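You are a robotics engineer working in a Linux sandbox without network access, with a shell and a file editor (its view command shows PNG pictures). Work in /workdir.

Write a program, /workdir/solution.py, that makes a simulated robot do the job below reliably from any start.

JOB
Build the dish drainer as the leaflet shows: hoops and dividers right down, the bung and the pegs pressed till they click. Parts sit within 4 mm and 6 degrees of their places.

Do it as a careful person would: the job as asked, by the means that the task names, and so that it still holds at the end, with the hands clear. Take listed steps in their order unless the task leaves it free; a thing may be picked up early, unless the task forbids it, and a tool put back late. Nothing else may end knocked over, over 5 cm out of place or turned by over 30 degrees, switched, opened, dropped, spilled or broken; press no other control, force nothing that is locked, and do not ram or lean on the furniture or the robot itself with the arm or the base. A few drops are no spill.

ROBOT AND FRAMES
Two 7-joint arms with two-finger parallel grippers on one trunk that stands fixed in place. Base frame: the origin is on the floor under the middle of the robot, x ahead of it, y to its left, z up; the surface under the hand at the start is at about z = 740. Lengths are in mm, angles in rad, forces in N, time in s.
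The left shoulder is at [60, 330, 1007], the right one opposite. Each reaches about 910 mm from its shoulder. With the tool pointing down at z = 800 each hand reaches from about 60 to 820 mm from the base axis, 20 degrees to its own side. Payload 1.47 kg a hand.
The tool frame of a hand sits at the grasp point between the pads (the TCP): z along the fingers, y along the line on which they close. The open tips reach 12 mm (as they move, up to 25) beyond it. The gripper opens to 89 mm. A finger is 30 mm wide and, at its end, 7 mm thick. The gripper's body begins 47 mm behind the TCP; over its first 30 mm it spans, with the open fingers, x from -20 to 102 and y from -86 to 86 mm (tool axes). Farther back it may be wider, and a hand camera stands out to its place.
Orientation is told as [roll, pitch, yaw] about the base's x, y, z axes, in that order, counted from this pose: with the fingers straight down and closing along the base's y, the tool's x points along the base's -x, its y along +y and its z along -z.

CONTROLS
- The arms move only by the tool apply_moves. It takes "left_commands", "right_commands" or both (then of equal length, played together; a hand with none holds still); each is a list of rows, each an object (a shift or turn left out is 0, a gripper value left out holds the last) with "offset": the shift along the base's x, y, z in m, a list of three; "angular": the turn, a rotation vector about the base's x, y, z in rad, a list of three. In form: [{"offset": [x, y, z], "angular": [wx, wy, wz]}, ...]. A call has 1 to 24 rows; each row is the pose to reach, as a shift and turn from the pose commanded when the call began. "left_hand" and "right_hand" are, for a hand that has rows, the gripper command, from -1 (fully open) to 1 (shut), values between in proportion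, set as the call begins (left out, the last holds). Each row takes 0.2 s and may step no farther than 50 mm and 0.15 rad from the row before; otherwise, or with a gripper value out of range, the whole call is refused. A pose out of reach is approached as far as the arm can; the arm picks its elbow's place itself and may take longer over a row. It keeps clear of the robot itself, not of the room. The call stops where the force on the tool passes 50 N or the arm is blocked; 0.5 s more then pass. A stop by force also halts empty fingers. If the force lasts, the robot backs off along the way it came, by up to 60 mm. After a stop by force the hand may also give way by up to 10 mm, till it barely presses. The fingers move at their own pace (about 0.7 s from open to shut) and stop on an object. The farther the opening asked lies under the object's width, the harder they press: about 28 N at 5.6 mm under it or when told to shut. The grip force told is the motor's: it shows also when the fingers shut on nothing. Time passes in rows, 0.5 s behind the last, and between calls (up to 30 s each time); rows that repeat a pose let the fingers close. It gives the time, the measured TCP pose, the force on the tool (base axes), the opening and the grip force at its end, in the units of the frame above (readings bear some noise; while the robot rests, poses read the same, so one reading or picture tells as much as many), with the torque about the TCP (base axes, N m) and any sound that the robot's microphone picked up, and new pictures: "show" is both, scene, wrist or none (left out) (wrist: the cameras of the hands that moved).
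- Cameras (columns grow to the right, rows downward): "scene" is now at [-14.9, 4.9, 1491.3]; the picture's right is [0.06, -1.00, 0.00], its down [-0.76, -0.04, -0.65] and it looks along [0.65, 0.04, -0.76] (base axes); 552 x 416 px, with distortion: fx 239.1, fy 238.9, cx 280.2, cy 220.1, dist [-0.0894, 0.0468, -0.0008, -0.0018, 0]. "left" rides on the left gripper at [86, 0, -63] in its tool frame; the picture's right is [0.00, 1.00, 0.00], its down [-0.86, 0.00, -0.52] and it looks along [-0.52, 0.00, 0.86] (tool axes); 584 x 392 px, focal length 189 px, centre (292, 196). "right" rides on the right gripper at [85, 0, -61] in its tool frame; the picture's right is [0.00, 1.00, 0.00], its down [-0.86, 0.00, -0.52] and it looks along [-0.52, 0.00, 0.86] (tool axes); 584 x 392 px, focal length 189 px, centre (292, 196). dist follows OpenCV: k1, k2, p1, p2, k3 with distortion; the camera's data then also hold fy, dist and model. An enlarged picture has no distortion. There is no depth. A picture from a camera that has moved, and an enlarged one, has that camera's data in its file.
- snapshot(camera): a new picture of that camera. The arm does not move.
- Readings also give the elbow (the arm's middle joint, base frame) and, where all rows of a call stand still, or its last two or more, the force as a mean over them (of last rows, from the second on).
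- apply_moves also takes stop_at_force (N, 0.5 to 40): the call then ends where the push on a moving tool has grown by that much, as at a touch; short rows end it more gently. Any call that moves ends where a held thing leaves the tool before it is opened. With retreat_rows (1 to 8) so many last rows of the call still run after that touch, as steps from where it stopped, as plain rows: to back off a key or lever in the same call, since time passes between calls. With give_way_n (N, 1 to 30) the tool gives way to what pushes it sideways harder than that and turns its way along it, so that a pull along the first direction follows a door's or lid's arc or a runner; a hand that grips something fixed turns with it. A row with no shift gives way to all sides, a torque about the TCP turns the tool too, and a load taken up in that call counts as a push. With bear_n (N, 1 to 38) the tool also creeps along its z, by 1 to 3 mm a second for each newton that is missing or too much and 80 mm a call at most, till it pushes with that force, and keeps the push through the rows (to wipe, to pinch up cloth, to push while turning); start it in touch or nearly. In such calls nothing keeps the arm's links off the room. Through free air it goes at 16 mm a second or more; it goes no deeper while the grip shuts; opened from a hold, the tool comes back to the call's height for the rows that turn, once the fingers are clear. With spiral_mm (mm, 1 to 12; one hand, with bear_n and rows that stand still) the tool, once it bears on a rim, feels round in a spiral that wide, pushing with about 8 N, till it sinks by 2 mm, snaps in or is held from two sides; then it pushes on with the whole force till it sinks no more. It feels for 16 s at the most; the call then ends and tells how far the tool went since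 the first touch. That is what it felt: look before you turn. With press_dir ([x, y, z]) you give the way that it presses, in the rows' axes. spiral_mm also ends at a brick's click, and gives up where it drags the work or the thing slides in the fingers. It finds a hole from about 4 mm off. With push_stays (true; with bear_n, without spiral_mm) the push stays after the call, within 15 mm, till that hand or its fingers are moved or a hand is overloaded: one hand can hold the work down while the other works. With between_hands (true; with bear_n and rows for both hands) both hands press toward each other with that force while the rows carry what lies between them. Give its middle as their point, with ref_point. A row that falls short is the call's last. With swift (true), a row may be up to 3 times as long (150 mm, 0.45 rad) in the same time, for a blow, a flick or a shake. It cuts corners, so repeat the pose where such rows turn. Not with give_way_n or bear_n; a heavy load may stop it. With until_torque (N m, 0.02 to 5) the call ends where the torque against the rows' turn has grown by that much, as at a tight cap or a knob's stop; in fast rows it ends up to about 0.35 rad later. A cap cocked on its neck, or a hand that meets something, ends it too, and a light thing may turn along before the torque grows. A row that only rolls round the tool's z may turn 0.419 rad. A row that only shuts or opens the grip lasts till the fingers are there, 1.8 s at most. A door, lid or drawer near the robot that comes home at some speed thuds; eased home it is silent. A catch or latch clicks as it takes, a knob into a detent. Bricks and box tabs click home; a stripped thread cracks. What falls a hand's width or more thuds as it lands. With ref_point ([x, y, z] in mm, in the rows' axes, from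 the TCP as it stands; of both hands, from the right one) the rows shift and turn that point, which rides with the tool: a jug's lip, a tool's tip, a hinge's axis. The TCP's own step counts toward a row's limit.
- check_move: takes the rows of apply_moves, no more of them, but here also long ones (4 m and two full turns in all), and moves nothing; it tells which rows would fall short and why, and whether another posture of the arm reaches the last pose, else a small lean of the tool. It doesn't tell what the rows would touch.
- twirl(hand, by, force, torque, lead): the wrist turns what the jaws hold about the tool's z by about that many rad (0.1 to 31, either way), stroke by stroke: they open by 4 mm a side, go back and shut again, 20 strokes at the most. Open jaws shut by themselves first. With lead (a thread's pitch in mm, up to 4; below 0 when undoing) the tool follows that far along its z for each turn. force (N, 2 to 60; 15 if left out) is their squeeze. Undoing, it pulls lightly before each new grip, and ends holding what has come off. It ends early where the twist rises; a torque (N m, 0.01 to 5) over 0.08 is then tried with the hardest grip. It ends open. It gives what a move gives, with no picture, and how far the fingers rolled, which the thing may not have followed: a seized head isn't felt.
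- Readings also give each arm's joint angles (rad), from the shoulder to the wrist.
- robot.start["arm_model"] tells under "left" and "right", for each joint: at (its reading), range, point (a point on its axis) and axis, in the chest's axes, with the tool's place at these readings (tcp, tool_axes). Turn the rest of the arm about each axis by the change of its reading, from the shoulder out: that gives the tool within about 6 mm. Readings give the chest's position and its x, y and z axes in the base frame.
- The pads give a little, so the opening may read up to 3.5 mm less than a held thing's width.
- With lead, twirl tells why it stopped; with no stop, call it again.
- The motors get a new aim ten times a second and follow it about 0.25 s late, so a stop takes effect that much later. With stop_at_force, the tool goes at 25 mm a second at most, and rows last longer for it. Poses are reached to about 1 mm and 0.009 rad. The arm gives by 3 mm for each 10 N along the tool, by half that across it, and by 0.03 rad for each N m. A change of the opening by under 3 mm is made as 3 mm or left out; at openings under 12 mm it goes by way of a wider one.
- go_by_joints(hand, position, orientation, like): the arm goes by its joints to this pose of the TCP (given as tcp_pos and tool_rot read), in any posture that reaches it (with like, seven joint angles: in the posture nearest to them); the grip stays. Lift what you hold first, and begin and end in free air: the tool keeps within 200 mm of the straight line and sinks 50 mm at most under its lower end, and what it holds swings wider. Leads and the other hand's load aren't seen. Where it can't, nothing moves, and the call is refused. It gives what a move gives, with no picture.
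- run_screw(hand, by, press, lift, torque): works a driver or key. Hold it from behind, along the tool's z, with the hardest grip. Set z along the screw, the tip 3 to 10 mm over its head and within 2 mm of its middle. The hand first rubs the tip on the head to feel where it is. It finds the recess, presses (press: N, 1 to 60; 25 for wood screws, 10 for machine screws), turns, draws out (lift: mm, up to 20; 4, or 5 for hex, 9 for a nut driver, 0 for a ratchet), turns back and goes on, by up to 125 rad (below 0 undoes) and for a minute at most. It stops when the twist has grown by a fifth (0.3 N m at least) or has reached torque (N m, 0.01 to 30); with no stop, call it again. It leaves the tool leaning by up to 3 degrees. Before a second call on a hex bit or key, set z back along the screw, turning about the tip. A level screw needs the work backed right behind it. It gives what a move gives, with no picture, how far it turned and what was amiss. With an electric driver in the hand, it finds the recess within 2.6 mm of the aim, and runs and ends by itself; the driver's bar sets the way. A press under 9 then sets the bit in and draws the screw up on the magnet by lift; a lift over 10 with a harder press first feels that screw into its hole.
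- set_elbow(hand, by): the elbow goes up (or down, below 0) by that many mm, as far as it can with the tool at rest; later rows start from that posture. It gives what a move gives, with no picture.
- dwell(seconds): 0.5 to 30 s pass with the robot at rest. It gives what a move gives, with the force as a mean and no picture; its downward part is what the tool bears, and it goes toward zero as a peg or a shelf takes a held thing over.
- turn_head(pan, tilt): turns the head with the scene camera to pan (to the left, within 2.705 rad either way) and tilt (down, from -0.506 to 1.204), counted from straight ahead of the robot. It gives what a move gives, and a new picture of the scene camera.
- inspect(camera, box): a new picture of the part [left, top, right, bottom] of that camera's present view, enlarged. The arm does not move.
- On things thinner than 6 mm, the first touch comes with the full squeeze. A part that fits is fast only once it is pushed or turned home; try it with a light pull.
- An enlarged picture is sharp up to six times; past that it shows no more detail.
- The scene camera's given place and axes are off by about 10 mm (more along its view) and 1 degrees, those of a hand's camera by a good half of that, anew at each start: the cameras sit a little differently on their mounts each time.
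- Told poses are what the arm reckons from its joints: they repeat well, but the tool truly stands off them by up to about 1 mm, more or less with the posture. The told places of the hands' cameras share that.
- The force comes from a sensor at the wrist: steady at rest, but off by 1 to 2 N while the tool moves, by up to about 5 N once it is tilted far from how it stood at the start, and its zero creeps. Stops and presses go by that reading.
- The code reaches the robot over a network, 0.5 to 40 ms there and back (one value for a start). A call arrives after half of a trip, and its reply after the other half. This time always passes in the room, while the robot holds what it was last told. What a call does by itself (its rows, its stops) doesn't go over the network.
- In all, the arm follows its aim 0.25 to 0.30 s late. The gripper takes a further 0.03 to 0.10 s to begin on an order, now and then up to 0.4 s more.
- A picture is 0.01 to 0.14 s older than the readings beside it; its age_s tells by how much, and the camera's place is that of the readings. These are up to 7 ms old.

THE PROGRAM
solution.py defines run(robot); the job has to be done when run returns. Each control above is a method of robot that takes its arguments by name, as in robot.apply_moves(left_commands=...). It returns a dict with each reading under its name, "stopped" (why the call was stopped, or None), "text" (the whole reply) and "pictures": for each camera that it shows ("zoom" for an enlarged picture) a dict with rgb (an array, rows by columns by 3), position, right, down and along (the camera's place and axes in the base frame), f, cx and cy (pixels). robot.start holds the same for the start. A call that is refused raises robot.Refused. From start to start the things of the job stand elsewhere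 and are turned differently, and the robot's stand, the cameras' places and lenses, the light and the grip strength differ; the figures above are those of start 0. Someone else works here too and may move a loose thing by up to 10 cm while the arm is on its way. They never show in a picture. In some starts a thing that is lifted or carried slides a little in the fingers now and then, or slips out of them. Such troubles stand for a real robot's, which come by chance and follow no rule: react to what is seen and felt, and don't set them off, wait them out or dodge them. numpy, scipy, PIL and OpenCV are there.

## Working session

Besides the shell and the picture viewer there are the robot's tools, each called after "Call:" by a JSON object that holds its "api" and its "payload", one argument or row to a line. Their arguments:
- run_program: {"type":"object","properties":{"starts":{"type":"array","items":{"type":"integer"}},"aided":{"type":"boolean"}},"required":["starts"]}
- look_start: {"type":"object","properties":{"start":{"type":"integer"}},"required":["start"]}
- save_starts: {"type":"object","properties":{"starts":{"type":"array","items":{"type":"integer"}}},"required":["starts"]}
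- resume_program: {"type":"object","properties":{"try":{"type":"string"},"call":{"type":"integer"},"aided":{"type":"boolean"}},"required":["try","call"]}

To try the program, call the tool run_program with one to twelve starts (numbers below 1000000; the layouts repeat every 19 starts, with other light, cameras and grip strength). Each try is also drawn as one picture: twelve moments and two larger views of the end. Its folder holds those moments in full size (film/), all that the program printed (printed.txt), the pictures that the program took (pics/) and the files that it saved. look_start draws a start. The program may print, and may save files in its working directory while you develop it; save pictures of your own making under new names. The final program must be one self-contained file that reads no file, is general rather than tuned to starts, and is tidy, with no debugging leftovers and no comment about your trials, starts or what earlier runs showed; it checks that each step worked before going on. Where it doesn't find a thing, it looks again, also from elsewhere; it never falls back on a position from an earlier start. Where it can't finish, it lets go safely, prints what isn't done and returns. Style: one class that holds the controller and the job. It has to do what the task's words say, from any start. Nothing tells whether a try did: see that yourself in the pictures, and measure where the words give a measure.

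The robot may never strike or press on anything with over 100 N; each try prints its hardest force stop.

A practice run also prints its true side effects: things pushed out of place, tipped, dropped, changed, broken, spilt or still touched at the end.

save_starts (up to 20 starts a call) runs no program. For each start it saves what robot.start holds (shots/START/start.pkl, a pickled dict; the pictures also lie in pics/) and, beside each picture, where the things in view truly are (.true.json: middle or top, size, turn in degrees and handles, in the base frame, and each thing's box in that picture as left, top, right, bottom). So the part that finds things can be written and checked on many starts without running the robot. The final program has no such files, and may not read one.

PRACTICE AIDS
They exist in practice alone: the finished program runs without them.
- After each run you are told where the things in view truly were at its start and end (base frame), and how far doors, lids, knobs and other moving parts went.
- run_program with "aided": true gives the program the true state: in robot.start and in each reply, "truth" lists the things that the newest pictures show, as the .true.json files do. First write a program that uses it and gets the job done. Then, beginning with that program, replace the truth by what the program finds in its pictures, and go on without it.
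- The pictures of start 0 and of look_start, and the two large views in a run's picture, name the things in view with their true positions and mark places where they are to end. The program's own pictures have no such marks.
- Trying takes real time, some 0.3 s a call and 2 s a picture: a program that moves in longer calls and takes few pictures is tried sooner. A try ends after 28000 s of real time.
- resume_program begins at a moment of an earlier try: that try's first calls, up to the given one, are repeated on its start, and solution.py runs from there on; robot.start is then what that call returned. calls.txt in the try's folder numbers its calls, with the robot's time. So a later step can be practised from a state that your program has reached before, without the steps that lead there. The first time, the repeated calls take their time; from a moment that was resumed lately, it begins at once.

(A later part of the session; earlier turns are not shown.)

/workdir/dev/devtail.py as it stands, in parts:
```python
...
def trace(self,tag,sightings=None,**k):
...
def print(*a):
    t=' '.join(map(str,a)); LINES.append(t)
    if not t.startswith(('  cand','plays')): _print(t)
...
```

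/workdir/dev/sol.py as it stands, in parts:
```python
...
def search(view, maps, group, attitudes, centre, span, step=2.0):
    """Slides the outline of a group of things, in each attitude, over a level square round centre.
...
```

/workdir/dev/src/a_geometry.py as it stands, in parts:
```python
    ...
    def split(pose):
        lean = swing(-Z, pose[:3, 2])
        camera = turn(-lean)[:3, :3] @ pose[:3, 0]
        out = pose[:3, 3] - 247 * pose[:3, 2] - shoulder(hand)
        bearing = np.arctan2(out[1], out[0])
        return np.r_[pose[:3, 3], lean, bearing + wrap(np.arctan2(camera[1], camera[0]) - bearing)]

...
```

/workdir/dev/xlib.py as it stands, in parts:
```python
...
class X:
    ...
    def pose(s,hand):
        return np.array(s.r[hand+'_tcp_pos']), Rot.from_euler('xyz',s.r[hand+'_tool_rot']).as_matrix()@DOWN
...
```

Call:
{"api": "run_program", "payload": {
  "starts": [38,39,40,41,43,44,45,46]
}}

```text
start 38: the program ran to its end; ended at 523 s after 329 calls; force stops 0; side effects: none; picture: runs/016_start38/film.png
truly, at the start (base frame, mm): drainer base middle [588.0, 60.0, 769.0], turned -170.0 degrees; plate hoop middle [680.0, 308.0, 802.0], turned -90.0 degrees; plate hoop middle [679.0, 351.0, 802.0], turned -90.0 degrees; plate hoop middle [679.0, 394.0, 802.0], turned -90.0 degrees; plate hoop middle [679.0, 437.0, 802.0], turned -90.0 degrees; plate hoop middle [679.0, 480.0, 802.0], turned -90.0 degrees; flatware caddy middle [592.0, -233.0, 792.0], turned 26.0 degrees; caddy divider middle [524.0, 332.0, 800.0], turned -90.0 degrees; caddy divider middle [524.0, 412.0, 800.0], turned -90.0 degrees; glass peg middle [511.0, -98.0, 803.0], turned -90.0 degrees; glass peg middle [511.0, -156.0, 803.0],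 turned -90.0 degrees; glass peg middle [512.0, -214.0, 803.0], turned -90.0 degrees; glass peg middle [512.0, -272.0, 803.0], turned -90.0 degrees; drain bung middle [704.0, -247.0, 767.0], turned 45.0 degrees; beige kit board middle [610.0, 103.0, 758.0], turned -90.0 degrees
truly, at the end (base frame, mm): drainer base middle [587.0, 59.0, 769.0], turned -170.0 degrees; plate hoop middle [711.0, 39.0, 808.0], turned -169.0 degrees; plate hoop middle [677.0, 33.0, 808.0], turned -170.0 degrees; plate hoop middle [643.0, 27.0, 808.0], turned -170.0 degrees; plate hoop middle [610.0, 21.0, 808.0], turned -170.0 degrees; plate hoop middle [577.0, 15.0, 808.0], turned -170.0 degrees; flatware caddy middle [496.0, -1.0, 814.0], turned 10.0 degrees; caddy divider middle [499.0, -17.0, 826.0], turned -170.0 degrees; caddy divider middle [522.0, 461.0, 785.0], turned 90.0 degrees; glass peg middle [511.0, -98.0, 803.0], turned -90.0 degrees; glass peg middle [511.0, -156.0, 803.0], turned -90.0 degrees; glass peg middle [512.0, -214.0, 803.0], turned -90.0 degrees; glass peg middle [512.0, -272.0, 803.0], turned -90.0 degrees; drain bung middle [454.0, 106.0, 779.0], turned 69.0 degrees
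Setback: the divider doesn't go into its place.
Setback: the divider doesn't go into its place.
Setback: the divider doesn't go into its place.
Setback: no loose divider is to be seen.
Not done: divider, peg, peg, peg, peg
calls 329 real 1043 cpu 69

start 39: the program ran to its end; ended at 420 s after 277 calls; force stops 0; side effects: none; picture: runs/016_start39/film.png
truly, at the start (base frame, mm): drainer base middle [679.0, 78.0, 769.0], turned -89.0 degrees; plate hoop middle [757.0, 283.0, 802.0], turned -89.0 degrees; plate hoop middle [756.0, 326.0, 802.0], turned -89.0 degrees; plate hoop middle [756.0, 369.0, 802.0], turned -89.0 degrees; plate hoop middle [756.0, 412.0, 802.0], turned -89.0 degrees; plate hoop middle [755.0, 455.0, 802.0], turned -89.0 degrees; flatware caddy middle [829.0, -231.0, 792.0], turned 49.0 degrees; caddy divider middle [602.0, 307.0, 800.0], turned -89.0 degrees; caddy divider middle [601.0, 387.0, 800.0], turned -89.0 degrees; glass peg middle [591.0, -123.0, 803.0], turned -89.0 degrees; glass peg middle [591.0, -181.0, 803.0], turned -89.0 degrees; glass peg middle [592.0, -239.0, 803.0], turned -89.0 degrees; glass peg middle [593.0, -297.0, 803.0], turned -89.0 degrees; drain bung middle [695.0, -236.0, 767.0], turned 96.0 degrees; beige kit board middle [689.0, 78.0, 758.0], turned -89.0 degrees
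truly, at the end (base frame, mm): drainer base middle [679.0, 77.0, 769.0], turned -90.0 degrees; plate hoop middle [720.0, 60.0, 808.0], turned -90.0 degrees; plate hoop middle [720.0, 94.0, 808.0], turned -90.0 degrees; plate hoop middle [720.0, 128.0, 808.0], turned -89.0 degrees; plate hoop middle [719.0, 162.0, 808.0], turned -90.0 degrees; plate hoop middle [719.0, 196.0, 808.0], turned -90.0 degrees; flatware caddy middle [721.0, -22.0, 814.0], turned 91.0 degrees; caddy divider middle [548.0, 347.0, 754.0], turned -142.0 degrees; caddy divider middle [737.0, -22.0, 826.0], turned -89.0 degrees; glass peg middle [591.0, -123.0, 803.0], turned -89.0 degrees; glass peg middle [591.0, -181.0, 803.0], turned -89.0 degrees; glass peg middle [592.0, -239.0, 803.0], turned -89.0 degrees; glass peg middle [593.0, -297.0, 803.0], turned -89.0 degrees; drain bung middle [610.0, -45.0, 779.0], turned 125.0 degrees; beige kit board middle [689.0, 78.0, 758.0], turned -89.0 degrees; dish drainer leaflet middle [997.0, 90.0, 873.0], turned -90.0 degrees
  STOP 205 stopped in row 4 (left hand): the held thing left the tool; the commanded pose is now the measured one
Setback: the left hand was stopped: stopped in row 4 (left hand): the held thing left the tool; the commanded pose is now the measured one.
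Setback: the divider slipped out of the fingers.
Setback: the divider doesn't go into its place.
Setback: no loose divider is to be seen.
Not done: divider, peg, peg, peg, peg
calls 277 real 831 cpu 64

start 40: the program ran to its end; ended at 225 s after 158 calls; force stops 0; side effects: none; picture: runs/016_start40/film.png
truly, at the start (base frame, mm): drainer base middle [624.0, 38.0, 769.0], turned 91.0 degrees; plate hoop middle [676.0, 260.0, 802.0], turned -91.0 degrees; plate hoop middle [677.0, 303.0, 802.0], turned -91.0 degrees; plate hoop middle [678.0, 346.0, 802.0], turned -91.0 degrees; plate hoop middle [679.0, 389.0, 802.0], turned -91.0 degrees; plate hoop middle [680.0, 432.0, 802.0], turned -91.0 degrees; flatware caddy middle [740.0, -246.0, 792.0], turned -119.0 degrees; caddy divider middle [522.0, 288.0, 800.0], turned -91.0 degrees; caddy divider middle [524.0, 368.0, 800.0], turned -91.0 degrees; glass peg middle [498.0, -141.0, 803.0], turned -91.0 degrees; glass peg middle [497.0, -199.0, 803.0], turned -91.0 degrees; glass peg middle [495.0, -257.0, 803.0], turned -91.0 degrees; glass peg middle [494.0, -315.0, 803.0], turned -91.0 degrees; drain bung middle [608.0, -333.0, 767.0], turned -137.0 degrees; beige kit board middle [602.0, 56.0, 758.0], turned -91.0 degrees
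truly, at the end (base frame, mm): drainer base middle [624.0, 38.0, 769.0], turned 91.0 degrees; plate hoop middle [584.0, -81.0, 808.0], turned -88.0 degrees; plate hoop middle [583.0, -47.0, 808.0], turned -88.0 degrees; plate hoop middle [582.0, -13.0, 808.0], turned -88.0 degrees; plate hoop middle [624.0, 219.0, 774.0], turned -89.0 degrees; plate hoop middle [582.0, 21.0, 808.0], turned -89.0 degrees; flatware caddy middle [740.0, -246.0, 792.0], turned -119.0 degrees; caddy divider middle [522.0, 288.0, 800.0], turned -91.0 degrees; caddy divider middle [524.0, 368.0, 800.0], turned -91.0 degrees; glass peg middle [498.0, -141.0, 803.0], turned -91.0 degrees; glass peg middle [497.0, -199.0, 803.0], turned -91.0 degrees; glass peg middle [495.0, -257.0, 803.0], turned -91.0 degrees; glass peg middle [494.0, -315.0, 803.0], turned -91.0 degrees; drain bung middle [691.0, 161.0, 779.0], turned -133.0 degrees
  STOP 127 stopped in row 10 (left hand): the held thing left the tool; the commanded pose is now the measured one
Setback: the left hand was stopped: stopped in row 10 (left hand): the held thing left the tool; the commanded pose is now the measured one.
Setback: the hoop slipped out of the fingers.
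Setback: no loose hoop is to be seen.
Setback: no loose hoop is to be seen.
Not done: hoop, caddy, divider, divider, peg, peg, peg, peg
calls 158 real 352 cpu 23

start 41: the program ran to its end; ended at 200 s after 141 calls; force stops 0; side effects: none; picture: runs/016_start41/film.png
truly, at the start (base frame, mm): drainer base middle [571.0, 39.0, 769.0], turned -86.0 degrees; plate hoop middle [637.0, 249.0, 802.0], turned -86.0 degrees; plate hoop middle [634.0, 292.0, 802.0], turned -86.0 degrees; plate hoop middle [631.0, 335.0, 802.0], turned -86.0 degrees; plate hoop middle [628.0, 378.0, 802.0], turned -86.0 degrees; plate hoop middle [625.0, 421.0, 802.0], turned -86.0 degrees; flatware caddy middle [749.0, -248.0, 792.0], turned 14.0 degrees; caddy divider middle [481.0, 264.0, 800.0], turned -86.0 degrees; caddy divider middle [475.0, 343.0, 800.0], turned -86.0 degrees; glass peg middle [495.0, -166.0, 803.0], turned -86.0 degrees; glass peg middle [499.0, -224.0, 803.0], turned -86.0 degrees; glass peg middle [503.0, -282.0, 803.0], turned -86.0 degrees; glass peg middle [507.0, -340.0, 803.0], turned -86.0 degrees; drain bung middle [668.0, -356.0, 767.0], turned 169.0 degrees; beige kit board middle [581.0, 40.0, 758.0], turned -86.0 degrees
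truly, at the end (base frame, mm): drainer base middle [570.0, 38.0, 769.0], turned -86.0 degrees; plate hoop middle [613.0, 23.0, 808.0], turned -86.0 degrees; plate hoop middle [610.0, 57.0, 808.0], turned -86.0 degrees; plate hoop middle [609.0, 91.0, 808.0], turned -86.0 degrees; plate hoop middle [628.0, 378.0, 802.0], turned -86.0 degrees; plate hoop middle [625.0, 421.0, 802.0], turned -86.0 degrees; flatware caddy middle [749.0, -248.0, 792.0], turned 14.0 degrees; caddy divider middle [481.0, 264.0, 800.0], turned -86.0 degrees; caddy divider middle [475.0, 343.0, 800.0], turned -86.0 degrees; glass peg middle [495.0, -166.0, 803.0], turned -86.0 degrees; glass peg middle [499.0, -224.0, 803.0], turned -86.0 degrees; glass peg middle [503.0, -282.0, 803.0], turned -86.0 degrees; glass peg middle [507.0, -340.0, 803.0], turned -86.0 degrees; drain bung middle [508.0, -88.0, 779.0], turned 171.0 degrees; beige kit board middle [581.0, 40.0, 758.0], turned -86.0 degrees; dish drainer leaflet middle [893.0, 49.0, 873.0], turned -89.0 degrees
  STOP 42 stopped in row 4 (right hand): the held thing left the tool; the commanded pose is now the measured one
Setback: the right hand was stopped: stopped in row 4 (right hand): the held thing left the tool; the commanded pose is now the measured one.
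Setback: the bung slipped out of the fingers.
Setback: no hand can bring a hoop to its place.
Setback: no hand can bring a hoop to its place.
Not done: hoop, hoop, caddy, divider, divider, peg, peg, peg, peg
calls 141 real 317 cpu 22

start 43: the program ran to its end; ended at 513 s after 352 calls; force stops 0; side effects: none; picture: runs/016_start43/film.png
truly, at the start (base frame, mm): drainer base middle [628.0, 53.0, 769.0], turned 81.0 degrees; plate hoop middle [659.0, 248.0, 802.0], turned -90.0 degrees; plate hoop middle [659.0, 291.0, 802.0], turned -90.0 degrees; plate hoop middle [659.0, 334.0, 802.0], turned -90.0 degrees; plate hoop middle [659.0, 377.0, 802.0], turned -90.0 degrees; plate hoop middle [659.0, 420.0, 802.0], turned -90.0 degrees; flatware caddy middle [696.0, -190.0, 792.0], turned -63.0 degrees; caddy divider middle [504.0, 273.0, 800.0], turned -90.0 degrees; caddy divider middle [504.0, 353.0, 800.0], turned -90.0 degrees; glass peg middle [487.0, -157.0, 803.0], turned -90.0 degrees; glass peg middle [487.0, -215.0, 803.0], turned -90.0 degrees; glass peg middle [487.0, -273.0, 803.0], turned -90.0 degrees; glass peg middle [487.0, -331.0, 803.0], turned -90.0 degrees; drain bung middle [594.0, -293.0, 767.0], turned -66.0 degrees; beige kit board middle [588.0, 43.0, 758.0], turned -90.0 degrees
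truly, at the end (base frame, mm): drainer base middle [628.0, 53.0, 769.0], turned 81.0 degrees; plate hoop middle [568.0, -57.0, 808.0], turned -99.0 degrees; plate hoop middle [573.0, -23.0, 808.0], turned -99.0 degrees; plate hoop middle [578.0, 10.0, 808.0], turned -99.0 degrees; plate hoop middle [584.0, 43.0, 808.0], turned -99.0 degrees; plate hoop middle [589.0, 77.0, 808.0], turned -99.0 degrees; flatware caddy middle [601.0, 157.0, 814.0], turned -99.0 degrees; caddy divider middle [618.0, 154.0, 826.0], turned -100.0 degrees; caddy divider middle [584.0, 160.0, 826.0], turned -100.0 degrees; glass peg middle [708.0, 115.0, 826.0], turned -100.0 degrees; glass peg middle [699.0, 52.0, 826.0], turned -70.0 degrees; glass peg middle [692.0, -10.0, 828.0], turned -149.0 degrees; glass peg middle [679.0, -74.0, 826.0], turned -73.0 degrees; drain bung middle [716.0, 163.0, 780.0], turned -105.0 degrees
Setback: the base is not where it was.
Setback: the base is not where it was.
  STOP 322 stopped in row 8 (right hand): the arm was blocked; the commanded pose is now the measured one
The drainer is built.
calls 352 real 913 cpu 58

start 44: the program ran to its end; ended at 479 s after 325 calls; force stops 0; side effects: none; picture: runs/016_start44/film.png
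truly, at the start (base frame, mm): drainer base middle [650.0, 105.0, 769.0], turned -90.0 degrees; plate hoop middle [730.0, 310.0, 802.0], turned -90.0 degrees; plate hoop middle [730.0, 353.0, 802.0], turned -90.0 degrees; plate hoop middle [730.0, 396.0, 802.0], turned -90.0 degrees; plate hoop middle [730.0, 439.0, 802.0], turned -90.0 degrees; plate hoop middle [730.0, 482.0, 802.0], turned -90.0 degrees; flatware caddy middle [715.0, -338.0, 789.0], turned -28.0 degrees; caddy divider middle [575.0, 335.0, 800.0], turned -90.0 degrees; caddy divider middle [575.0, 415.0, 800.0], turned -90.0 degrees; glass peg middle [560.0, -95.0, 803.0], turned -90.0 degrees; glass peg middle [560.0, -153.0, 803.0], turned -90.0 degrees; glass peg middle [560.0, -211.0, 803.0], turned -90.0 degrees; glass peg middle [560.0, -269.0, 803.0], turned -90.0 degrees; drain bung middle [685.0, -212.0, 767.0], turned 50.0 degrees; beige kit board middle [660.0, 105.0, 758.0], turned -90.0 degrees
truly, at the end (base frame, mm): drainer base middle [649.0, 105.0, 769.0], turned -90.0 degrees; plate hoop middle [691.0, 87.0, 808.0], turned -90.0 degrees; plate hoop middle [691.0, 121.0, 808.0], turned -90.0 degrees; plate hoop middle [691.0, 155.0, 808.0], turned -90.0 degrees; plate hoop middle [691.0, 188.0, 808.0], turned -90.0 degrees; plate hoop middle [691.0, 223.0, 808.0], turned -90.0 degrees; flatware caddy middle [690.0, 4.0, 814.0], turned 90.0 degrees; caddy divider middle [707.0, 4.0, 826.0], turned -90.0 degrees; caddy divider middle [672.0, 4.0, 826.0], turned -90.0 degrees; glass peg middle [579.0, 223.0, 826.0], turned -55.0 degrees; glass peg middle [579.0, 159.0, 826.0], turned -76.0 degrees; glass peg middle [580.0, 95.0, 826.0], turned -74.0 degrees; glass peg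 middle [579.0, 31.0, 826.0], turned -60.0 degrees; drain bung middle [579.0, -17.0, 779.0], turned 64.0 degrees
The drainer is built.
calls 325 real 889 cpu 59

start 45: the program ran to its end; ended at 505 s after 337 calls; force stops 0; side effects: none; picture: runs/016_start45/film.png
truly, at the start (base frame, mm): drainer base middle [673.0, -9.0, 769.0], turned -92.0 degrees; plate hoop middle [760.0, 192.0, 802.0], turned -92.0 degrees; plate hoop middle [762.0, 235.0, 802.0], turned -92.0 degrees; plate hoop middle [763.0, 278.0, 802.0], turned -92.0 degrees; plate hoop middle [765.0, 321.0, 802.0], turned -92.0 degrees; plate hoop middle [767.0, 364.0, 802.0], turned -92.0 degrees; flatware caddy middle [676.0, -274.0, 792.0], turned 97.0 degrees; caddy divider middle [606.0, 223.0, 800.0], turned -92.0 degrees; caddy divider middle [609.0, 303.0, 800.0], turned -92.0 degrees; glass peg middle [575.0, -206.0, 803.0], turned -92.0 degrees; glass peg middle [573.0, -264.0, 803.0], turned -92.0 degrees; glass peg middle [571.0, -322.0, 803.0], turned -92.0 degrees; glass peg middle [569.0, -380.0, 803.0], turned -92.0 degrees; drain bung middle [741.0, -344.0, 767.0], turned -79.0 degrees; beige kit board middle [683.0, -10.0, 758.0], turned -92.0 degrees; cocoa mix pack middle [435.0, -895.0, 758.0], turned 0.0 degrees
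truly, at the end (base frame, mm): drainer base middle [672.0, -10.0, 769.0], turned -92.0 degrees; plate hoop middle [713.0, -30.0, 808.0], turned -93.0 degrees; plate hoop middle [714.0, 5.0, 808.0], turned -92.0 degrees; plate hoop middle [715.0, 39.0, 808.0], turned -92.0 degrees; plate hoop middle [716.0, 73.0, 808.0], turned -92.0 degrees; plate hoop middle [718.0, 107.0, 808.0], turned -92.0 degrees; flatware caddy middle [710.0, -112.0, 814.0], turned 87.0 degrees; caddy divider middle [727.0, -113.0, 826.0], turned -93.0 degrees; caddy divider middle [692.0, -111.0, 826.0], turned -93.0 degrees; glass peg middle [607.0, 111.0, 826.0], turned -112.0 degrees; glass peg middle [604.0, 47.0, 826.0], turned -68.0 degrees; glass peg middle [602.0, -17.0, 826.0], turned -67.0 degrees; glass peg middle [599.0, -81.0, 826.0], turned -69.0 degrees; drain bung middle [597.0, -129.0, 779.0], turned -88.0 degrees
  STOP 80 stopped in row 8 (left hand): it sank and bears again, or is held from two sides; the commanded pose is now the measured one
  STOP 110 stopped in row 8 (left hand): it sank and bears again, or is held from two sides; the commanded pose is now the measured one
The drainer is built.
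calls 337 real 940 cpu 58

start 46: the program ran to its end; ended at 154 s after 103 calls; force stops 1, the hardest at 50 N; side effects: none; picture: runs/016_start46/film.png
truly, at the start (base frame, mm): drainer base middle [631.0, -46.0, 769.0], turned 93.0 degrees; plate hoop middle [671.0, 176.0, 802.0], turned -91.0 degrees; plate hoop middle [672.0, 219.0, 802.0], turned -91.0 degrees; plate hoop middle [673.0, 262.0, 802.0], turned -91.0 degrees; plate hoop middle [673.0, 305.0, 802.0], turned -91.0 degrees; plate hoop middle [674.0, 348.0, 802.0], turned -91.0 degrees; flatware caddy middle [636.0, -474.0, 788.0], turned 36.0 degrees; caddy divider middle [517.0, 204.0, 800.0], turned -91.0 degrees; caddy divider middle [518.0, 284.0, 800.0], turned -91.0 degrees; glass peg middle [494.0, -226.0, 803.0], turned -91.0 degrees; glass peg middle [494.0, -284.0, 803.0], turned -91.0 degrees; glass peg middle [493.0, -342.0, 803.0], turned -91.0 degrees; glass peg middle [492.0, -400.0, 803.0], turned -91.0 degrees; drain bung middle [614.0, -337.0, 767.0], turned 70.0 degrees; beige kit board middle [598.0, -27.0, 758.0], turned -91.0 degrees
truly, at the end (base frame, mm): drainer base middle [632.0, -46.0, 769.0], turned 93.0 degrees; plate hoop middle [671.0, 176.0, 802.0], turned -91.0 degrees; plate hoop middle [672.0, 219.0, 802.0], turned -91.0 degrees; plate hoop middle [673.0, 262.0, 802.0], turned -91.0 degrees; plate hoop middle [673.0, 305.0, 802.0], turned -91.0 degrees; plate hoop middle [674.0, 348.0, 802.0], turned -91.0 degrees; flatware caddy middle [636.0, -474.0, 788.0], turned 36.0 degrees; caddy divider middle [517.0, 204.0, 800.0], turned -91.0 degrees; caddy divider middle [518.0, 284.0, 800.0], turned -91.0 degrees; glass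 peg middle [495.0, -226.0, 803.0], turned -91.0 degrees; glass peg middle [494.0, -284.0, 803.0], turned -91.0 degrees; glass peg middle [493.0, -342.0, 803.0], turned -91.0 degrees; glass peg middle [492.0, -400.0, 803.0], turned -91.0 degrees; drain bung middle [697.0, 78.0, 785.0], turned 89.0 degrees
  STOP 58 stopped in row 8 (right hand): the arm was blocked; the commanded pose is now the measured one
  STOP 72 stopped in row 8 (right hand): the arm was blocked; the commanded pose is now the measured one
  STOP 86 stopped in row 8 (right hand): the arm was blocked; the commanded pose is now the measured one
  STOP 90 stopped in row 8 (right hand): the force on the tool passed its limit at 50 N (the readings are from after the stop); the commanded pose is now the me
Setback: the bung doesn't go right down.
Setback: no hand can bring a bung to its place.
Setback: no hand can bring a bung to its place.
Setback: no hand can bring a bung to its place.
Not done: bung, hoop, hoop, hoop, hoop, hoop, caddy, divider, divider, peg, peg, peg, peg
calls 103 real 283 cpu 14
```

```bash
cd /workdir && cat > dev/tr.sh <<'E'
#!/bin/bash
# tr.sh RUN from to [width]
awk -v a=$2 -v b=$3 '($1+0>=a && $1+0<=b && $2 ~ /^t/ && $3!="calib") || (/^Setback|STOP/ && last>=a && last<=b) {print} $2 ~ /^t/ {last=$1+0}' /workdir/runs/$1*/trace.txt | sed 's/\[ */[/g; s/  */ /g; s/-0\. /0 /g; s/-0\.\]/0]/g; s/; the commanded pose.*//' | cut -c1-${4:-190}
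E
chmod +x dev/tr.sh; dev/tr.sh 016_start46 31 92; echo; dev/tr.sh 016_start43 305 330
```

```text
31 t52 survey base [632. -46.7 773.6] 93.4 cad[632 -471 792] bun[613 -337 767] n13
31 t52 plan bung right tilt 15 cost 28 q4 [2.17, 1.04] q7 [-0.4 -0.3]
36 t61 look r:bun 51/51 s:bun 52/52 at [614.2 -338.3 767. ] d [1. -1.6 -0.3] lean [0.1 0.2]
39 t65 grip p [608.9 -338.9 795.3] F [0. -0.1 0.8] gap 15.1 g 27.9 
44 t72 aim r:bun 16/23 r:bas 38/38 s:bun 27/27 s:bas 298/298 [-0.5 -0.9 0.1][0. 0 0.] [0.3 -0.7 0.3] miss [-0.6 -0.2 2.1] [-0.1 -0.1 0 ]
45 t74 line miss [-0.4 0.1 0 ] [0. 0. 0.]
46 t76 down h 7.9 p [692. 74.8 817.1] F [-0.1 0.2 0.8] gap 15.6 g 27.3 
47 t78 press p [693.5 76.4 813.3] F [-2.5 -0.4 21.1] gap 15.6 g 28.3 
48 t80 press p [693.5 76.4 813.4] F [3.5 1.8 2.4] gap 15.6 g 27.9 
48 t80 down h 4.3 p [693.5 76.4 813.4] F [3.5 1.8 2.4] gap 15.6 g 27.9 
52 t83 check r:bun 50/50 r:bas 0/0 s:bun 36/36 s:bas 281/281 miss [0.7 -0.2 4.2] [-1.7 3.4 0. ]
56 t91 press p [693.8 77.4 824.3] F [-2.5 -1.7 22.3] gap 0.0 g 22.1 
57 t93 press p [693.9 77.2 823.8] F [-2.8 -1.5 30.8] gap 0.0 g 22.4 
 STOP 58 stopped in row 8 (right hand): the arm was blocked
58 t96 press p [693.9 76.6 823.9] F [-2.4 -1.2 2.7] gap 0.0 g 21.7 
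59 t96 press p [693.9 76.9 823.9] F [-6. -3.3 8.4] gap 0.0 g 21.7 
60 t98 press p [694.1 77.4 824.1] F [-9.5 -5.5 14. ] gap 0.0 g 22.2 
61 t98 press p [695.8 78.6 824.6] F [-6.5 -3.5 17.3] gap 0.0 g 21.9 
62 t101 press p [692.6 75.9 824.6] F [-0.2 0.9 2.4] gap 0.0 g 22.4 
66 t104 check r:bun 51/51 r:bas 0/0 s:bun 26/37 s:bas 281/281 miss [2.7 0.1 5.6] [-0.9 5.6 0 ]
70 t112 press p [697.7 83. 826. ] F [-1.2 -0.4 23. ] gap 0.0 g 21.6 
71 t114 press p [697.6 82.7 825.9] F [-1.8 -0.7 30.7] gap 0.0 g 21.9 
 STOP 72 stopped in row 8 (right hand): the arm was blocked
72 t117 press p [698. 82.7 826.3] F [-0.7 -0.3 2.7] gap 0.0 g 21.6 
73 t118 press p [698.6 83.7 826.8] F [-2.1 -1.2 7.5] gap 0.0 g 21.8 
74 t119 press p [699.3 83.8 826.9] F [-2.9 -1.4 11.7] gap 0.0 g 21.4 
75 t120 press p [700.8 85. 827.1] F [-3.6 -2. 17.3] gap 0.0 g 21.4 
76 t122 press p [697.2 82.1 826.2] F [-0.2 -0.2 2.4] gap 0.0 g 21.9 
80 t124 check r:bun 51/51 r:bas 0/0 s:bun 20/47 s:bas 260/260 miss [-0.6 -0.5 7.6] [-0.7 3.5 0. ]
84 t131 press p [693.2 79.2 825. ] F [-2.6 -1. 23. ] gap 0.0 g 21.9 
85 t133 press p [690.8 77.8 824.4] F [-4.7 -2.9 30.5] gap 0.0 g 21.8 
 STOP 86 stopped in row 8 (right hand): the arm was blocked
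86 t136 press p [689.1 75.8 823.7] F [-0.5 -0.8 3.4] gap 0.0 g 22.1 
87 t137 press p [689.6 76.3 823.6] F [-1.7 -1.3 7.2] gap 0.0 g 21.6 
88 t138 press p [690.8 77.7 824. ] F [-2.9 -1.5 12.1] gap 0.0 g 22.1 
89 t139 press p [691. 78.2 823.7] F [-4.3 -2.3 16.8] gap 0.0 g 22.3 
 STOP 90 stopped in row 8 (right hand): the force on the tool passed its limit at 50 N (the readings are from after the stop)
90 t141 press p [687.7 76.4 824.2] F [0.2 -0.4 1.1] gap 0.0 g 22.8 
Setback: the bung doesn't go right down.

308 t444 aim r:peg 48/64 r:bas 35/35 s:peg 73/74 s:bas 60/60 [-0.1 0.3 -0.3][0. -0.1 0.2] [-0.4 0.6 1.1] miss [-0.7 -0.1 0.2] [-0.1 0.1 0. ]
309 t449 line miss [0.4 0.4 0 ] [0. 0. 0.]
310 t451 down h 8.2 p [688.8 -11.4 876.7] F [1.1 0.4 -0.3] gap 15.0 g 27.5 
311 t453 press p [692. -9.7 872.5] F [-0.8 -0.2 22.4] gap 15.0 g 27.7 
312 t455 press p [689. -11.3 872.4] F [0.8 0.5 3.6] gap 15.0 g 27.4 
312 t455 down h 3.9 p [689. -11.3 872.4] F [0.8 0.5 3.6] gap 15.0 g 27.4 
316 t457 check r:peg 35/71 r:bas 22/22 s:peg 88/88 s:bas 37/37 miss [-0.1 0.4 3.7] [-0.5 0.1 0 ]
320 t466 press p [691.7 -10.2 905.2] F [0.4 -0.1 22.8] gap 0.0 g 22.3 
321 t468 press p [693.2 -9.2 905. ] F [0.2 0. 30.5] gap 0.0 g 22.4 
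 STOP 322 stopped in row 8 (right hand): the arm was blocked
322 t471 press p [694.8 -8.1 904.7] F [-1.5 -0.9 2.7] gap 0.0 g 22.1 
323 t472 press p [695.2 -7.9 904.4] F [-2.8 -1.7 7.6] gap 0.0 g 21.7 
324 t473 press p [695.2 -7.7 904.3] F [-5.8 -3.1 13. ] gap 0.0 g 21.9 
325 t474 press p [695.3 -7.2 904.3] F [-9.1 -4.9 18.7] gap 0.0 g 22.1 
326 t476 press p [693.1 -9. 904.6] F [0. -0.4 2.4] gap 0.0 g 21.5 
330 t478 check r:peg 23/61 r:bas 18/18 s:peg 98/98 s:bas 37/37 miss [-0.1 -0.1 2.4] [-4.9 0.7 0 ]
330 t478 plan peg right tilt 0 cost 5 q4 [2.38, 1.16] q7 [-1.1 -1. ]
```

```bash
cd /workdir && cat > dev/t_click.py <<'E'
import sys,re,glob
for f in sorted(glob.glob('/workdir/runs/'+sys.argv[1]+'*/trace.txt')):
    out=[];kind=None
    for l in open(f):
        w=l.split()
        if len(w)>3 and w[2]=='plan':
            kind=w[3]
            if kind in('bung','peg'): out.append(f'\n  {w[0]} {kind} {w[4][0]}{w[6]} q4={w[11][:-1]}')
        elif kind in('bung','peg') and len(w)>3 and w[2]=='press':
            F=[float(x) for x in re.search(r'F \[(.*?)\]',l).group(1).split()]
            if F[2]>6 or 'snap' in l: out.append(f'{"T" if "gap 0" in l else ""}{F[2]:.0f}({F[0]:.0f},{F[1]:.0f}){"*" if "snap" in l else ""}')
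        elif kind in('bung','peg') and len(w)>3 and w[2]=='down': out.append('h'+w[4])
        elif kind in('bung','peg') and len(w)>3 and w[2]=='check': out.append('chk'+re.sub(' +',' ',l.split('miss')[1].strip()))
    print(f.split('/')[-2],' '.join(out)[:1100])
E
python3 dev/t_click.py 016
```

```text
016_start38 
  31 bung r0 q4=1.71 h8.4 23(-2,-2) h5.6 chk[-0.2 0. 4.1] [-0.3 -1.3 -0. ] T21(-1,-1)* chk[-0.8 -0.1 0.2] [ 0.1 -0.2 0. ]
016_start39 
  31 bung r0 q4=1.55 h7.5 23(-4,-3) h4.2 chk[ 0.3 -0.2 4. ] [-0.3 -0.4 0. ] T23(-2,-1) T31(-3,-2)* chk[ 0.2 -0.2 -0.4] [-0. 0. 0.]
016_start40 
  31 bung r30 q4=1.18 h7.1 17(-0,0)* h-0.2 chk[0. 0.1 0. ] [0.4 0.1 0. ]
016_start41 
  31 bung r0 q4=2.07 
  47 bung r0 q4=2.07 h8.7 25(-5,-3)* h-0.3 chk[ 0.2 -0.1 -0.1] [-0.1 -0.2 -0. ]
016_start43 
  31 bung r30 q4=1.0 h6.5 22(-6,-4)* h1.2 chk[0.1 0.3 0.7] [-0.6 0.6 0. ] 
  234 peg l0 q4=1.04 h5.3 22(-5,2)* h-0.6 chk[ 0. -0.1 -0.2] [-0.4 -0.4 0. ] 
  259 peg l8 q4=1.14 h8.4 22(-2,-0) h3.8 chk[ 0. -0.1 3.7] [ 0.3 -0.5 0. ] T21(-0,-0)* chk[-0. -0. -0.1] [ 0.7 -0.3 -0. ] 
  293 peg r8 q4=1.16 h8.2 22(-1,-0) h3.9 chk[-0.1 0.4 3.7] [-0.5 0.1 -0. ] T23(0,-0) T30(0,0) T8(-3,-2) T13(-6,-3) T19(-9,-5) chk[-0.1 -0.1 2.4] [-4.9 0.7 -0. ] 
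  330 peg r0 q4=1.16 h5.7 21(-3,-1)* h-0.1 chk[-0.1 -0.3 0.3] [-1. 0.4 0. ]
016_start44 
  31 bung r0 q4=1.62 h6.9 20(-3,-1)* h0.3 chk[ 0. 0. -0.] [-0.1 0.2 0. ] 
  230 peg l0 q4=1.94 h5.7 22(-3,0)* h-0.1 chk[ 0.5 -0.1 -0.2] [ 0.1 -0.6 0. ] 
  250 peg l8 q4=1.95 h11.0 22(-5,0)* h-0.5 chk[ 0.4 0. -0.1] [-0.6 -1.1 -0. ] 
  270 peg r0 q4=1.15 h6.5 21(-2,-1) h3.9 chk[-0. -0. 4.] [-0.6 0.6 -0. ] T22(-1,-1)* chk[-0.5 -0. 0.8] [-0.5 0.7 0. ] 
  303 peg r0 q4=1.42 h5.1 23(-2,-3)* h0.3 chk[-0.4 0.2 0.7] [ 0.2 -0.5 0. ]
016_start45 
  31 bung r0 q4=1.79 h6.1 21(-4,-1)* h-0.0 chk[-0.1 -0. 0.3] [ 0.2 -0.1 0. ] 
  244 peg r8 q4=1.17 h5.6 22(-4,-3)* h0.2 chk[0.3 0.1 0. ] [-0.4 0.2 -0. ] 
  269 peg r0 q4=1.22 h11.6 18(-1,-1)* h-0.5 chk[-0.2 -0.1 0.2] [ 0. -0.3 -0. ] 
  291 peg r0 q4=1.47 h5.4 22(-3,-3)* h-0.5 chk[ 0. -0.1 -0. ] [-0.5 0.8 0. ] 
  313 peg r0 q4=1.64 h6.3 21(-4,-1)* h0.0 chk[-0. -0.2 -0. ] [-0. 0.2 -0. ]
016_start46 
  31 bung r15 q4=1.04 h7.9 21(-2,-0) h4.3 chk[ 0.7 -0.2 4.2] [-1.7 3.4 0. ] T22(-2,-2) T31(-3,-2) T8(-6,-3) T14(-10,-6) T17(-6,-4) chk[2.7 0.1 5.6] [-0.9 5.6 -0. ] T23(-1,-0) T31(-2,-1) T8(-2,-1) T12(-3,-1) T17(-4,-2) chk[-0.6 -0.5 7.6] [-0.7 3.5 0. ] T23(-3,-1) T30(-5,-3) T7(-2,-1) T12(-3,-2) T17(-4,-2)
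```

```bash
cd /workdir/dev && cat > t_load.py <<'E'
import sys,pickle,glob,numpy as np
np.set_printoptions(precision=1,suppress=True,linewidth=200)
log=pickle.load(open(glob.glob(f'/workdir/runs/{sys.argv[1]}*/tape.pkl')[0],'rb'))
for n in range(int(sys.argv[2]),int(sys.argv[3])+1):
    name,k,r=log[n]
    if name!='apply_moves': continue
    h='left' if 'left_commands' in k else 'right'; rows=k[h+'_commands']
    print(n,len(rows),np.array(rows[-1].get('offset'))*1e3,{a:b for a,b in k.items() if a in('bear_n','stop_at_force')},np.array(r[h+'_tcp_pos']),np.array(r[h+'_tool_rot'])*1e3,np.array(r[h+'_wrist_force']),np.array(r[h+'_wrist_torque']).round(2).tolist(),(r['stopped'] or '')[31:60],r.get('heard') or '')
E
python3 t_load.py 016_start46 45 48; python3 t_load.py 016_start46 55 62; python3 t_load.py 016_start43 309 312;python3 t_load.py 016_start43 319 326; python3 t_load.py 016_start44 283 289
```

```text
45 1 [  1.5  -0.7 -15.1] {} [692.2  74.7 825.1] [    5.   264. -2298.] [0.1 0.2 0.5] [-0.04, 0.02, 0.0]  
46 4 [  0.    0.  -18.4] {'stop_at_force': 5.0} [692.   74.8 817.1] [    5.   262. -2298.] [-0.1  0.2  0.8] [-0.02, 0.02, 0.0] the force on the tool changed 
47 8 [0. 0. 0.] {'bear_n': 24.0} [693.5  76.4 813.3] [   10.   286. -2297.] [-2.5 -0.4 21.1] [0.02, 0.04, 0.0]  
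48 8 [0. 0. 0.] {'bear_n': 2.0} [693.5  76.4 813.4] [    9.   276. -2299.] [3.5 1.8 2.4] [0.05, -0.06, 0.03]  
55 7 [  0.6  -0.  -30.6] {'stop_at_force': 5.0} [692.4  76.6 824.6] [   -5.   262. -2356.] [ 0.  -0.4  0.8] [-0.02, 0.01, 0.01] the force on the tool changed 
56 8 [0. 0. 0.] {'bear_n': 24.0} [693.8  77.4 824.3] [    2.   291. -2356.] [-2.5 -1.7 22.3] [-0.05, 0.01, -0.07]  
57 8 [0. 0. 0.] {'bear_n': 31.0} [693.9  77.2 823.8] [    5.   303. -2358.] [-2.8 -1.5 30.8] [-0.05, -0.01, -0.1]  
58 8 [0. 0. 0.] {'bear_n': 38.0} [693.9  76.6 823.9] [    5.   312. -2356.] [-2.4 -1.2  2.7] [-0.03, 0.08, 0.0] the arm was blocked; the comm 
59 2 [ 0.  0. -5.] {'stop_at_force': 40.0} [693.9  76.9 823.9] [    7.   316. -2356.] [-6.  -3.3  8.4] [-0.11, 0.15, -0.01]  
60 2 [ 0.  0. -5.] {'stop_at_force': 38.6} [694.1  77.4 824.1] [    7.   318. -2358.] [-9.5 -5.5 14. ] [-0.16, 0.2, -0.04]  
61 2 [ 0.  0. -5.] {'stop_at_force': 33.0} [695.8  78.6 824.6] [    9.   330. -2358.] [-6.5 -3.5 17.3] [-0.09, 0.11, -0.05]  
62 8 [0. 0. 0.] {'bear_n': 2.0} [692.6  75.9 824.6] [    7.   317. -2356.] [-0.2  0.9  2.4] [0.01, 0.0, 0.01]  
309 1 [  0.3   0.  -23. ] {} [688.4 -11.6 886.3] [   -2.   136. -2501.] [ 0.3 -0.1  0.1] [-0.01, 0.05, -0.01]  
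310 5 [  0.    0.  -20.3] {'stop_at_force': 5.0} [688.8 -11.4 876.7] [   -1.   138. -2501.] [ 1.1  0.4 -0.3] [0.04, 0.01, -0.01] the force on the tool changed 
311 8 [0. 0. 0.] {'bear_n': 24.0} [692.   -9.7 872.5] [   -7.   134. -2501.] [-0.8 -0.2 22.4] [-0.02, 0.27, 0.0]  
312 8 [0. 0. 0.] {'bear_n': 2.0} [689.  -11.3 872.4] [   -3.   147. -2501.] [0.8 0.5 3.6] [0.03, 0.06, 0.0]  
319 6 [  0.5  -0.1 -29.5] {'stop_at_force': 5.0} [687.6 -12.7 906.1] [   -2.   136. -2615.] [0.5 0.3 1. ] [-0.02, 0.07, -0.01] the force on the tool changed 
320 8 [0. 0. 0.] {'bear_n': 24.0} [691.7 -10.2 905.2] [    0.   169. -2614.] [ 0.4 -0.1 22.8] [0.04, 0.04, 0.0]  
321 8 [0. 0. 0.] {'bear_n': 31.0} [693.2  -9.2 905. ] [    0.   180. -2615.] [ 0.2  0.  30.5] [0.03, 0.05, 0.0]  
322 8 [0. 0. 0.] {'bear_n': 38.0} [694.8  -8.1 904.7] [    2.   188. -2613.] [-1.5 -0.9  2.7] [-0.01, 0.12, 0.0] the arm was blocked; the comm 
323 2 [ 0.  0. -5.] {'stop_at_force': 40.0} [695.2  -7.9 904.4] [    2.   194. -2613.] [-2.8 -1.7  7.6] [-0.01, 0.13, 0.0]  
324 2 [ 0.  0. -5.] {'stop_at_force': 39.4} [695.2  -7.7 904.3] [    2.   196. -2613.] [-5.8 -3.1 13. ] [-0.06, 0.21, 0.01]  
325 2 [ 0.  0. -5.] {'stop_at_force': 34.0} [695.3  -7.2 904.3] [    1.   199. -2613.] [-9.1 -4.9 18.7] [-0.06, 0.3, 0.02]  
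326 8 [0. 0. 0.] {'bear_n': 2.0} [693.1  -9.  904.6] [    2.   190. -2614.] [ 0.  -0.4  2.4] [-0.01, 0.11, -0.01]  
283 16 [ 19.3 305.    9.6] {} [579.6  94.8 907.2] [    0.     7. -1309.] [-0.6 -0.4  0.4] [0.05, -0.08, 0.0]  
286 1 [ -0.9   0.4 -23.1] {} [578.1  94.4 884. ] [   -2.    -2. -1309.] [-0.7 -0.6  0.2] [0.1, -0.1, 0.0]  
287 1 [ 0.7  1.2 -0. ] {} [579.2  95.7 884.2] [   -2.    -2. -1309.] [-0.4 -0.7  0.4] [0.12, -0.06, 0.0]  
288 4 [  0.    0.  -19.6] {'stop_at_force': 5.0} [579.   95.7 873.6] [   -2.    -2. -1309.] [ 0.3  0.3 -4. ] [0.1, -0.11, 0.0] the force on the tool changed 
289 8 [0. 0. 0.] {'bear_n': 24.0} [581.2  97.7 871. ] [  -21.   -14. -1312.] [-1.7 -1.2 21.4] [-0.02, 0.05, 0.0]  
```

```bash
cd /workdir && dev/tr.sh 016_start39 195 277 170 | grep -v "line miss"; python3 dev/t_load.py 016_start39 203 206; python3 dev/t_load.py 016_start40 124 128;  python3 dev/t_load.py 016_start41 40 43
```

```text
199 t299 look l:div 39/43 s:div 79/79 at [603.3 307.9 800.3] d [1.2 1. 0 ] lean [-0.5 -0.1]
202 t303 grip p [602.2 325.6 858.8] F [0.2 0. -0.2] gap 4.0 g 25.7 
 STOP 205 stopped in row 4 (left hand): the held thing left the tool
Setback: the left hand was stopped: stopped in row 4 (left hand): the held thing left the tool
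210 t311 survey base [678.5 77.2 774.8] -89.7 n5
210 t311 plan divider left tilt 44 cost 66 q4 [1.6, 0.9] q7 [-2.3 -1.6]
215 t317 look l:div 36/43 s:div 83/84 at [602.6 387.5 800.7] d [1.4 0.8 -0.1] lean [-0.4 -0.1]
218 t321 grip p [601.8 405.5 859.4] F [0.4 0.5 0. ] gap 4.0 g 25.3 
223 t329 aim l:div 17/19 l:bas 54/54 l:cad 123/145 s:div 100/101 s:bas 130/130 s:cad 98/112 [-0.1 2.5 -0.5][0. 0.1 0.2] [0.2 -1.3 0.9] [-0.2 -1. 0. ][0. 0 -0.5] miss [-0.
225 t334 down h 68.4 p [743.3 -4.9 953.1] F [-0.1 0.6 0.3] gap 4.0 g 25.6 
226 t336 press p [743.1 -5.3 952.7] F [-1.8 1.3 10.8] gap 4.0 g 26.0 
227 t339 press p [743.2 -5.3 952.7] F [0.1 -0.2 2.6] gap 4.0 g 25.5 
227 t339 down h 67.9 p [743.2 -5.3 952.7] F [0.1 -0.2 2.6] gap 4.0 g 25.5 
230 t340 aim l:div 16/18 l:bas 53/53 l:cad 116/139 s:div 99/101 s:bas 130/130 s:cad 115/149 [-0.3 -0.4 -0.2][0. 0. 0] [-0.3 -0.9 0.8] [1.1 1.4 0 ][0 0 -0.5] miss [-0.5 -0
232 t346 down h 68.2 p [742.1 -4.9 953.3] F [0.1 0.2 0.6] gap 4.0 g 25.5 
233 t348 press p [741.4 -4.9 952.5] F [-1.7 0.6 11.4] gap 4.0 g 25.5 
234 t350 press p [741.3 -5. 952.2] F [-1.8 0.9 11.4] gap 4.0 g 25.7 
235 t352 press p [741. -4.7 952.1] F [-0.1 0.7 2.5] gap 4.0 g 25.3 
235 t352 down h 67.0 p [741. -4.7 952.1] F [-0.1 0.7 2.5] gap 4.0 g 25.3 
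238 t354 aim l:div 16/19 l:bas 53/53 l:cad 116/138 s:div 99/101 s:bas 130/130 s:cad 125/148 [0.3 0.2 0. ][0. 0. 0] [0.1 -1. 0.8] [-0.2 2.2 0. ][0 0 -0.3] miss [-0.2 0. 0.
242 t361 down h 67.7 p [739.6 -5.1 953.1] F [-0.2 0.6 0.3] gap 4.0 g 25.6 
243 t363 press p [738.9 -5.2 952.5] F [-2. 1.7 11.3] gap 4.0 g 25.5 
244 t366 press p [738.5 -5. 952. ] F [-0.9 0.1 2.8] gap 4.0 g 25.8 
244 t366 down h 66.7 p [738.5 -5. 952. ] F [-0.9 0.1 2.8] gap 4.0 g 25.8 
Setback: the divider doesn't go into its place.
249 t372 survey base [679.4 77.4 773.9] -89.5 n4
253 t378 aim l:div 17/19 l:bas 53/53 l:cad 110/138 s:div 101/102 s:bas 130/130 s:cad 125/156 [-0.3 1.3 -0.2][0. 0. 0.] [-0.2 -0.8 0.8] [-0.4 2.5 0 ][0 0 -0.3] miss [-0.7 
255 t384 down h 67.2 p [737.6 -5.7 953.3] F [0.1 0.5 0.3] gap 4.0 g 25.3 
256 t386 press p [737.1 -5. 952.4] F [-1.5 0.8 11.1] gap 4.0 g 25.6 
257 t388 press p [736.9 -4.9 952.1] F [-1.3 0.7 11.2] gap 4.0 g 25.6 
258 t390 press p [735.9 -4.8 951.7] F [-0.1 0.3 2.3] gap 4.0 g 25.9 
258 t390 down h 65.6 p [735.9 -4.8 951.7] F [-0.1 0.3 2.3] gap 4.0 g 25.9 
261 t392 aim l:div 16/19 l:bas 53/53 l:cad 146/148 s:div 100/102 s:bas 130/130 s:cad 97/105 [0.4 -0.3 0.1][0 0 0.] [0.1 -0.6 1. ] [1.3 -2.6 0. ][0. 0. 1.8] miss [0.1 -0.1
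263 t397 down h 74.6 p [740.3 -4.1 960.6] F [0.3 0.4 0.5] gap 4.0 g 25.3 
264 t400 press p [741.6 -1.7 959.2] F [0.4 2.2 11.5] gap 4.0 g 26.0 
265 t402 press p [741.6 -2. 959.1] F [0.3 1.8 12.6] gap 4.0 g 25.9 
266 t404 press p [739.6 -3.6 960.1] F [1. 0. 2.8] gap 4.0 g 25.7 
266 t404 down h 74.2 p [739.6 -3.6 960.1] F [1. 0. 2.8] gap 4.0 g 25.7 
269 t405 aim l:div 18/19 l:bas 53/53 l:cad 133/145 s:div 102/102 s:bas 130/130 s:cad 100/108 [-0.5 0.3 -0.1][0. 0 0] [-0.4 -0.8 1.1] [-0.6 0.1 0. ][0. 0. 0.2] miss [0.2 0
271 t413 down h 0.3 p [740.4 -3. 885.8] F [0.2 0.9 3.3] gap 4.0 g 26.0 
272 t415 press p [740.9 -3.4 885.6] F [-1.1 1.4 11.3] gap 4.0 g 25.7 
273 t417 press p [739.6 -3.5 885.7] F [0.7 0.5 3.3] gap 4.0 g 25.2 
273 t417 down h 0.2 p [739.6 -3.5 885.7] F [0.7 0.5 3.3] gap 4.0 g 25.2 
277 t420 check l:div 49/60 l:bas 0/0 s:div 34/34 s:bas 130/130 miss [-1.3 -0.1 -0.6] [-0.1 0.1 -0.4]
Setback: no loose divider is to be seen.
203 8 [-0.3 -0.1 36. ] {'stop_at_force': 15.0} [602.7 325.8 894.8] [ -23.  768. 1559.] [ 0.6  0.2 -0.8] [-0.08, 0.05, -0.07]  
205 21 [ 136.8 -331.1   78.4] {} [602.5 326.4 969.8] [ -24.  766. 1559.] [-0.1  0.1 -0.1] [-0.03, -0.02, 0.01] he held thing left the tool;  
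206 3 [ 0.   0.  20.2] {} [602.  326.2 989.5] [ -23.  768. 1557.] [ 0.   0.4 -0.6] [-0.1, -0.01, 0.0]  
124 1 [0. 0. 0.] {} [679.1 388.5 856.8] [  -3.   -3. 3117.] [ 0.4 -0.9  0. ] [0.14, 0.02, 0.02]  
125 9 [-0.  -0.1 40. ] {'stop_at_force': 15.0} [679.  388.8 896.1] [  -3.   -3. 3117.] [ 0.3 -0.5 -0.6] [0.07, 0.05, 0.01]  
127 18 [ -97.2 -367.6    2.6] {} [618.  157.7 926.9] [   -5.     0. -3133.] [ 0.4 -0.8 -0.3] [0.11, 0.06, 0.01] the held thing left the tool; 
128 6 [ 0.   0.  63.1] {} [618.  157.9 990.2] [   -3.     0. -3133.] [ 0.4 -0.5 -0.2] [0.06, 0.07, 0.01]  
40 8 [-0.1  0.2 36. ] {'stop_at_force': 15.0} [ 668.7 -355.2  828.4] [    0.    -3. -1499.] [ 0.   0.  -0.4] [0.0, 0.0, -0.01]  
42 16 [-159.1  268.4    7.4] {} [ 657.8 -337.7  858.1] [    3.    -5. -1483.] [ 0.1  0.2 -0.3] [-0.01, 0.0, 0.01] the held thing left the tool; 
43 8 [  0.    0.  131.9] {} [ 657.6 -337.5  989.9] [    3.    -5. -1482.] [ 0.1 -0.1 -0.2] [0.01, 0.01, 0.01]  
```

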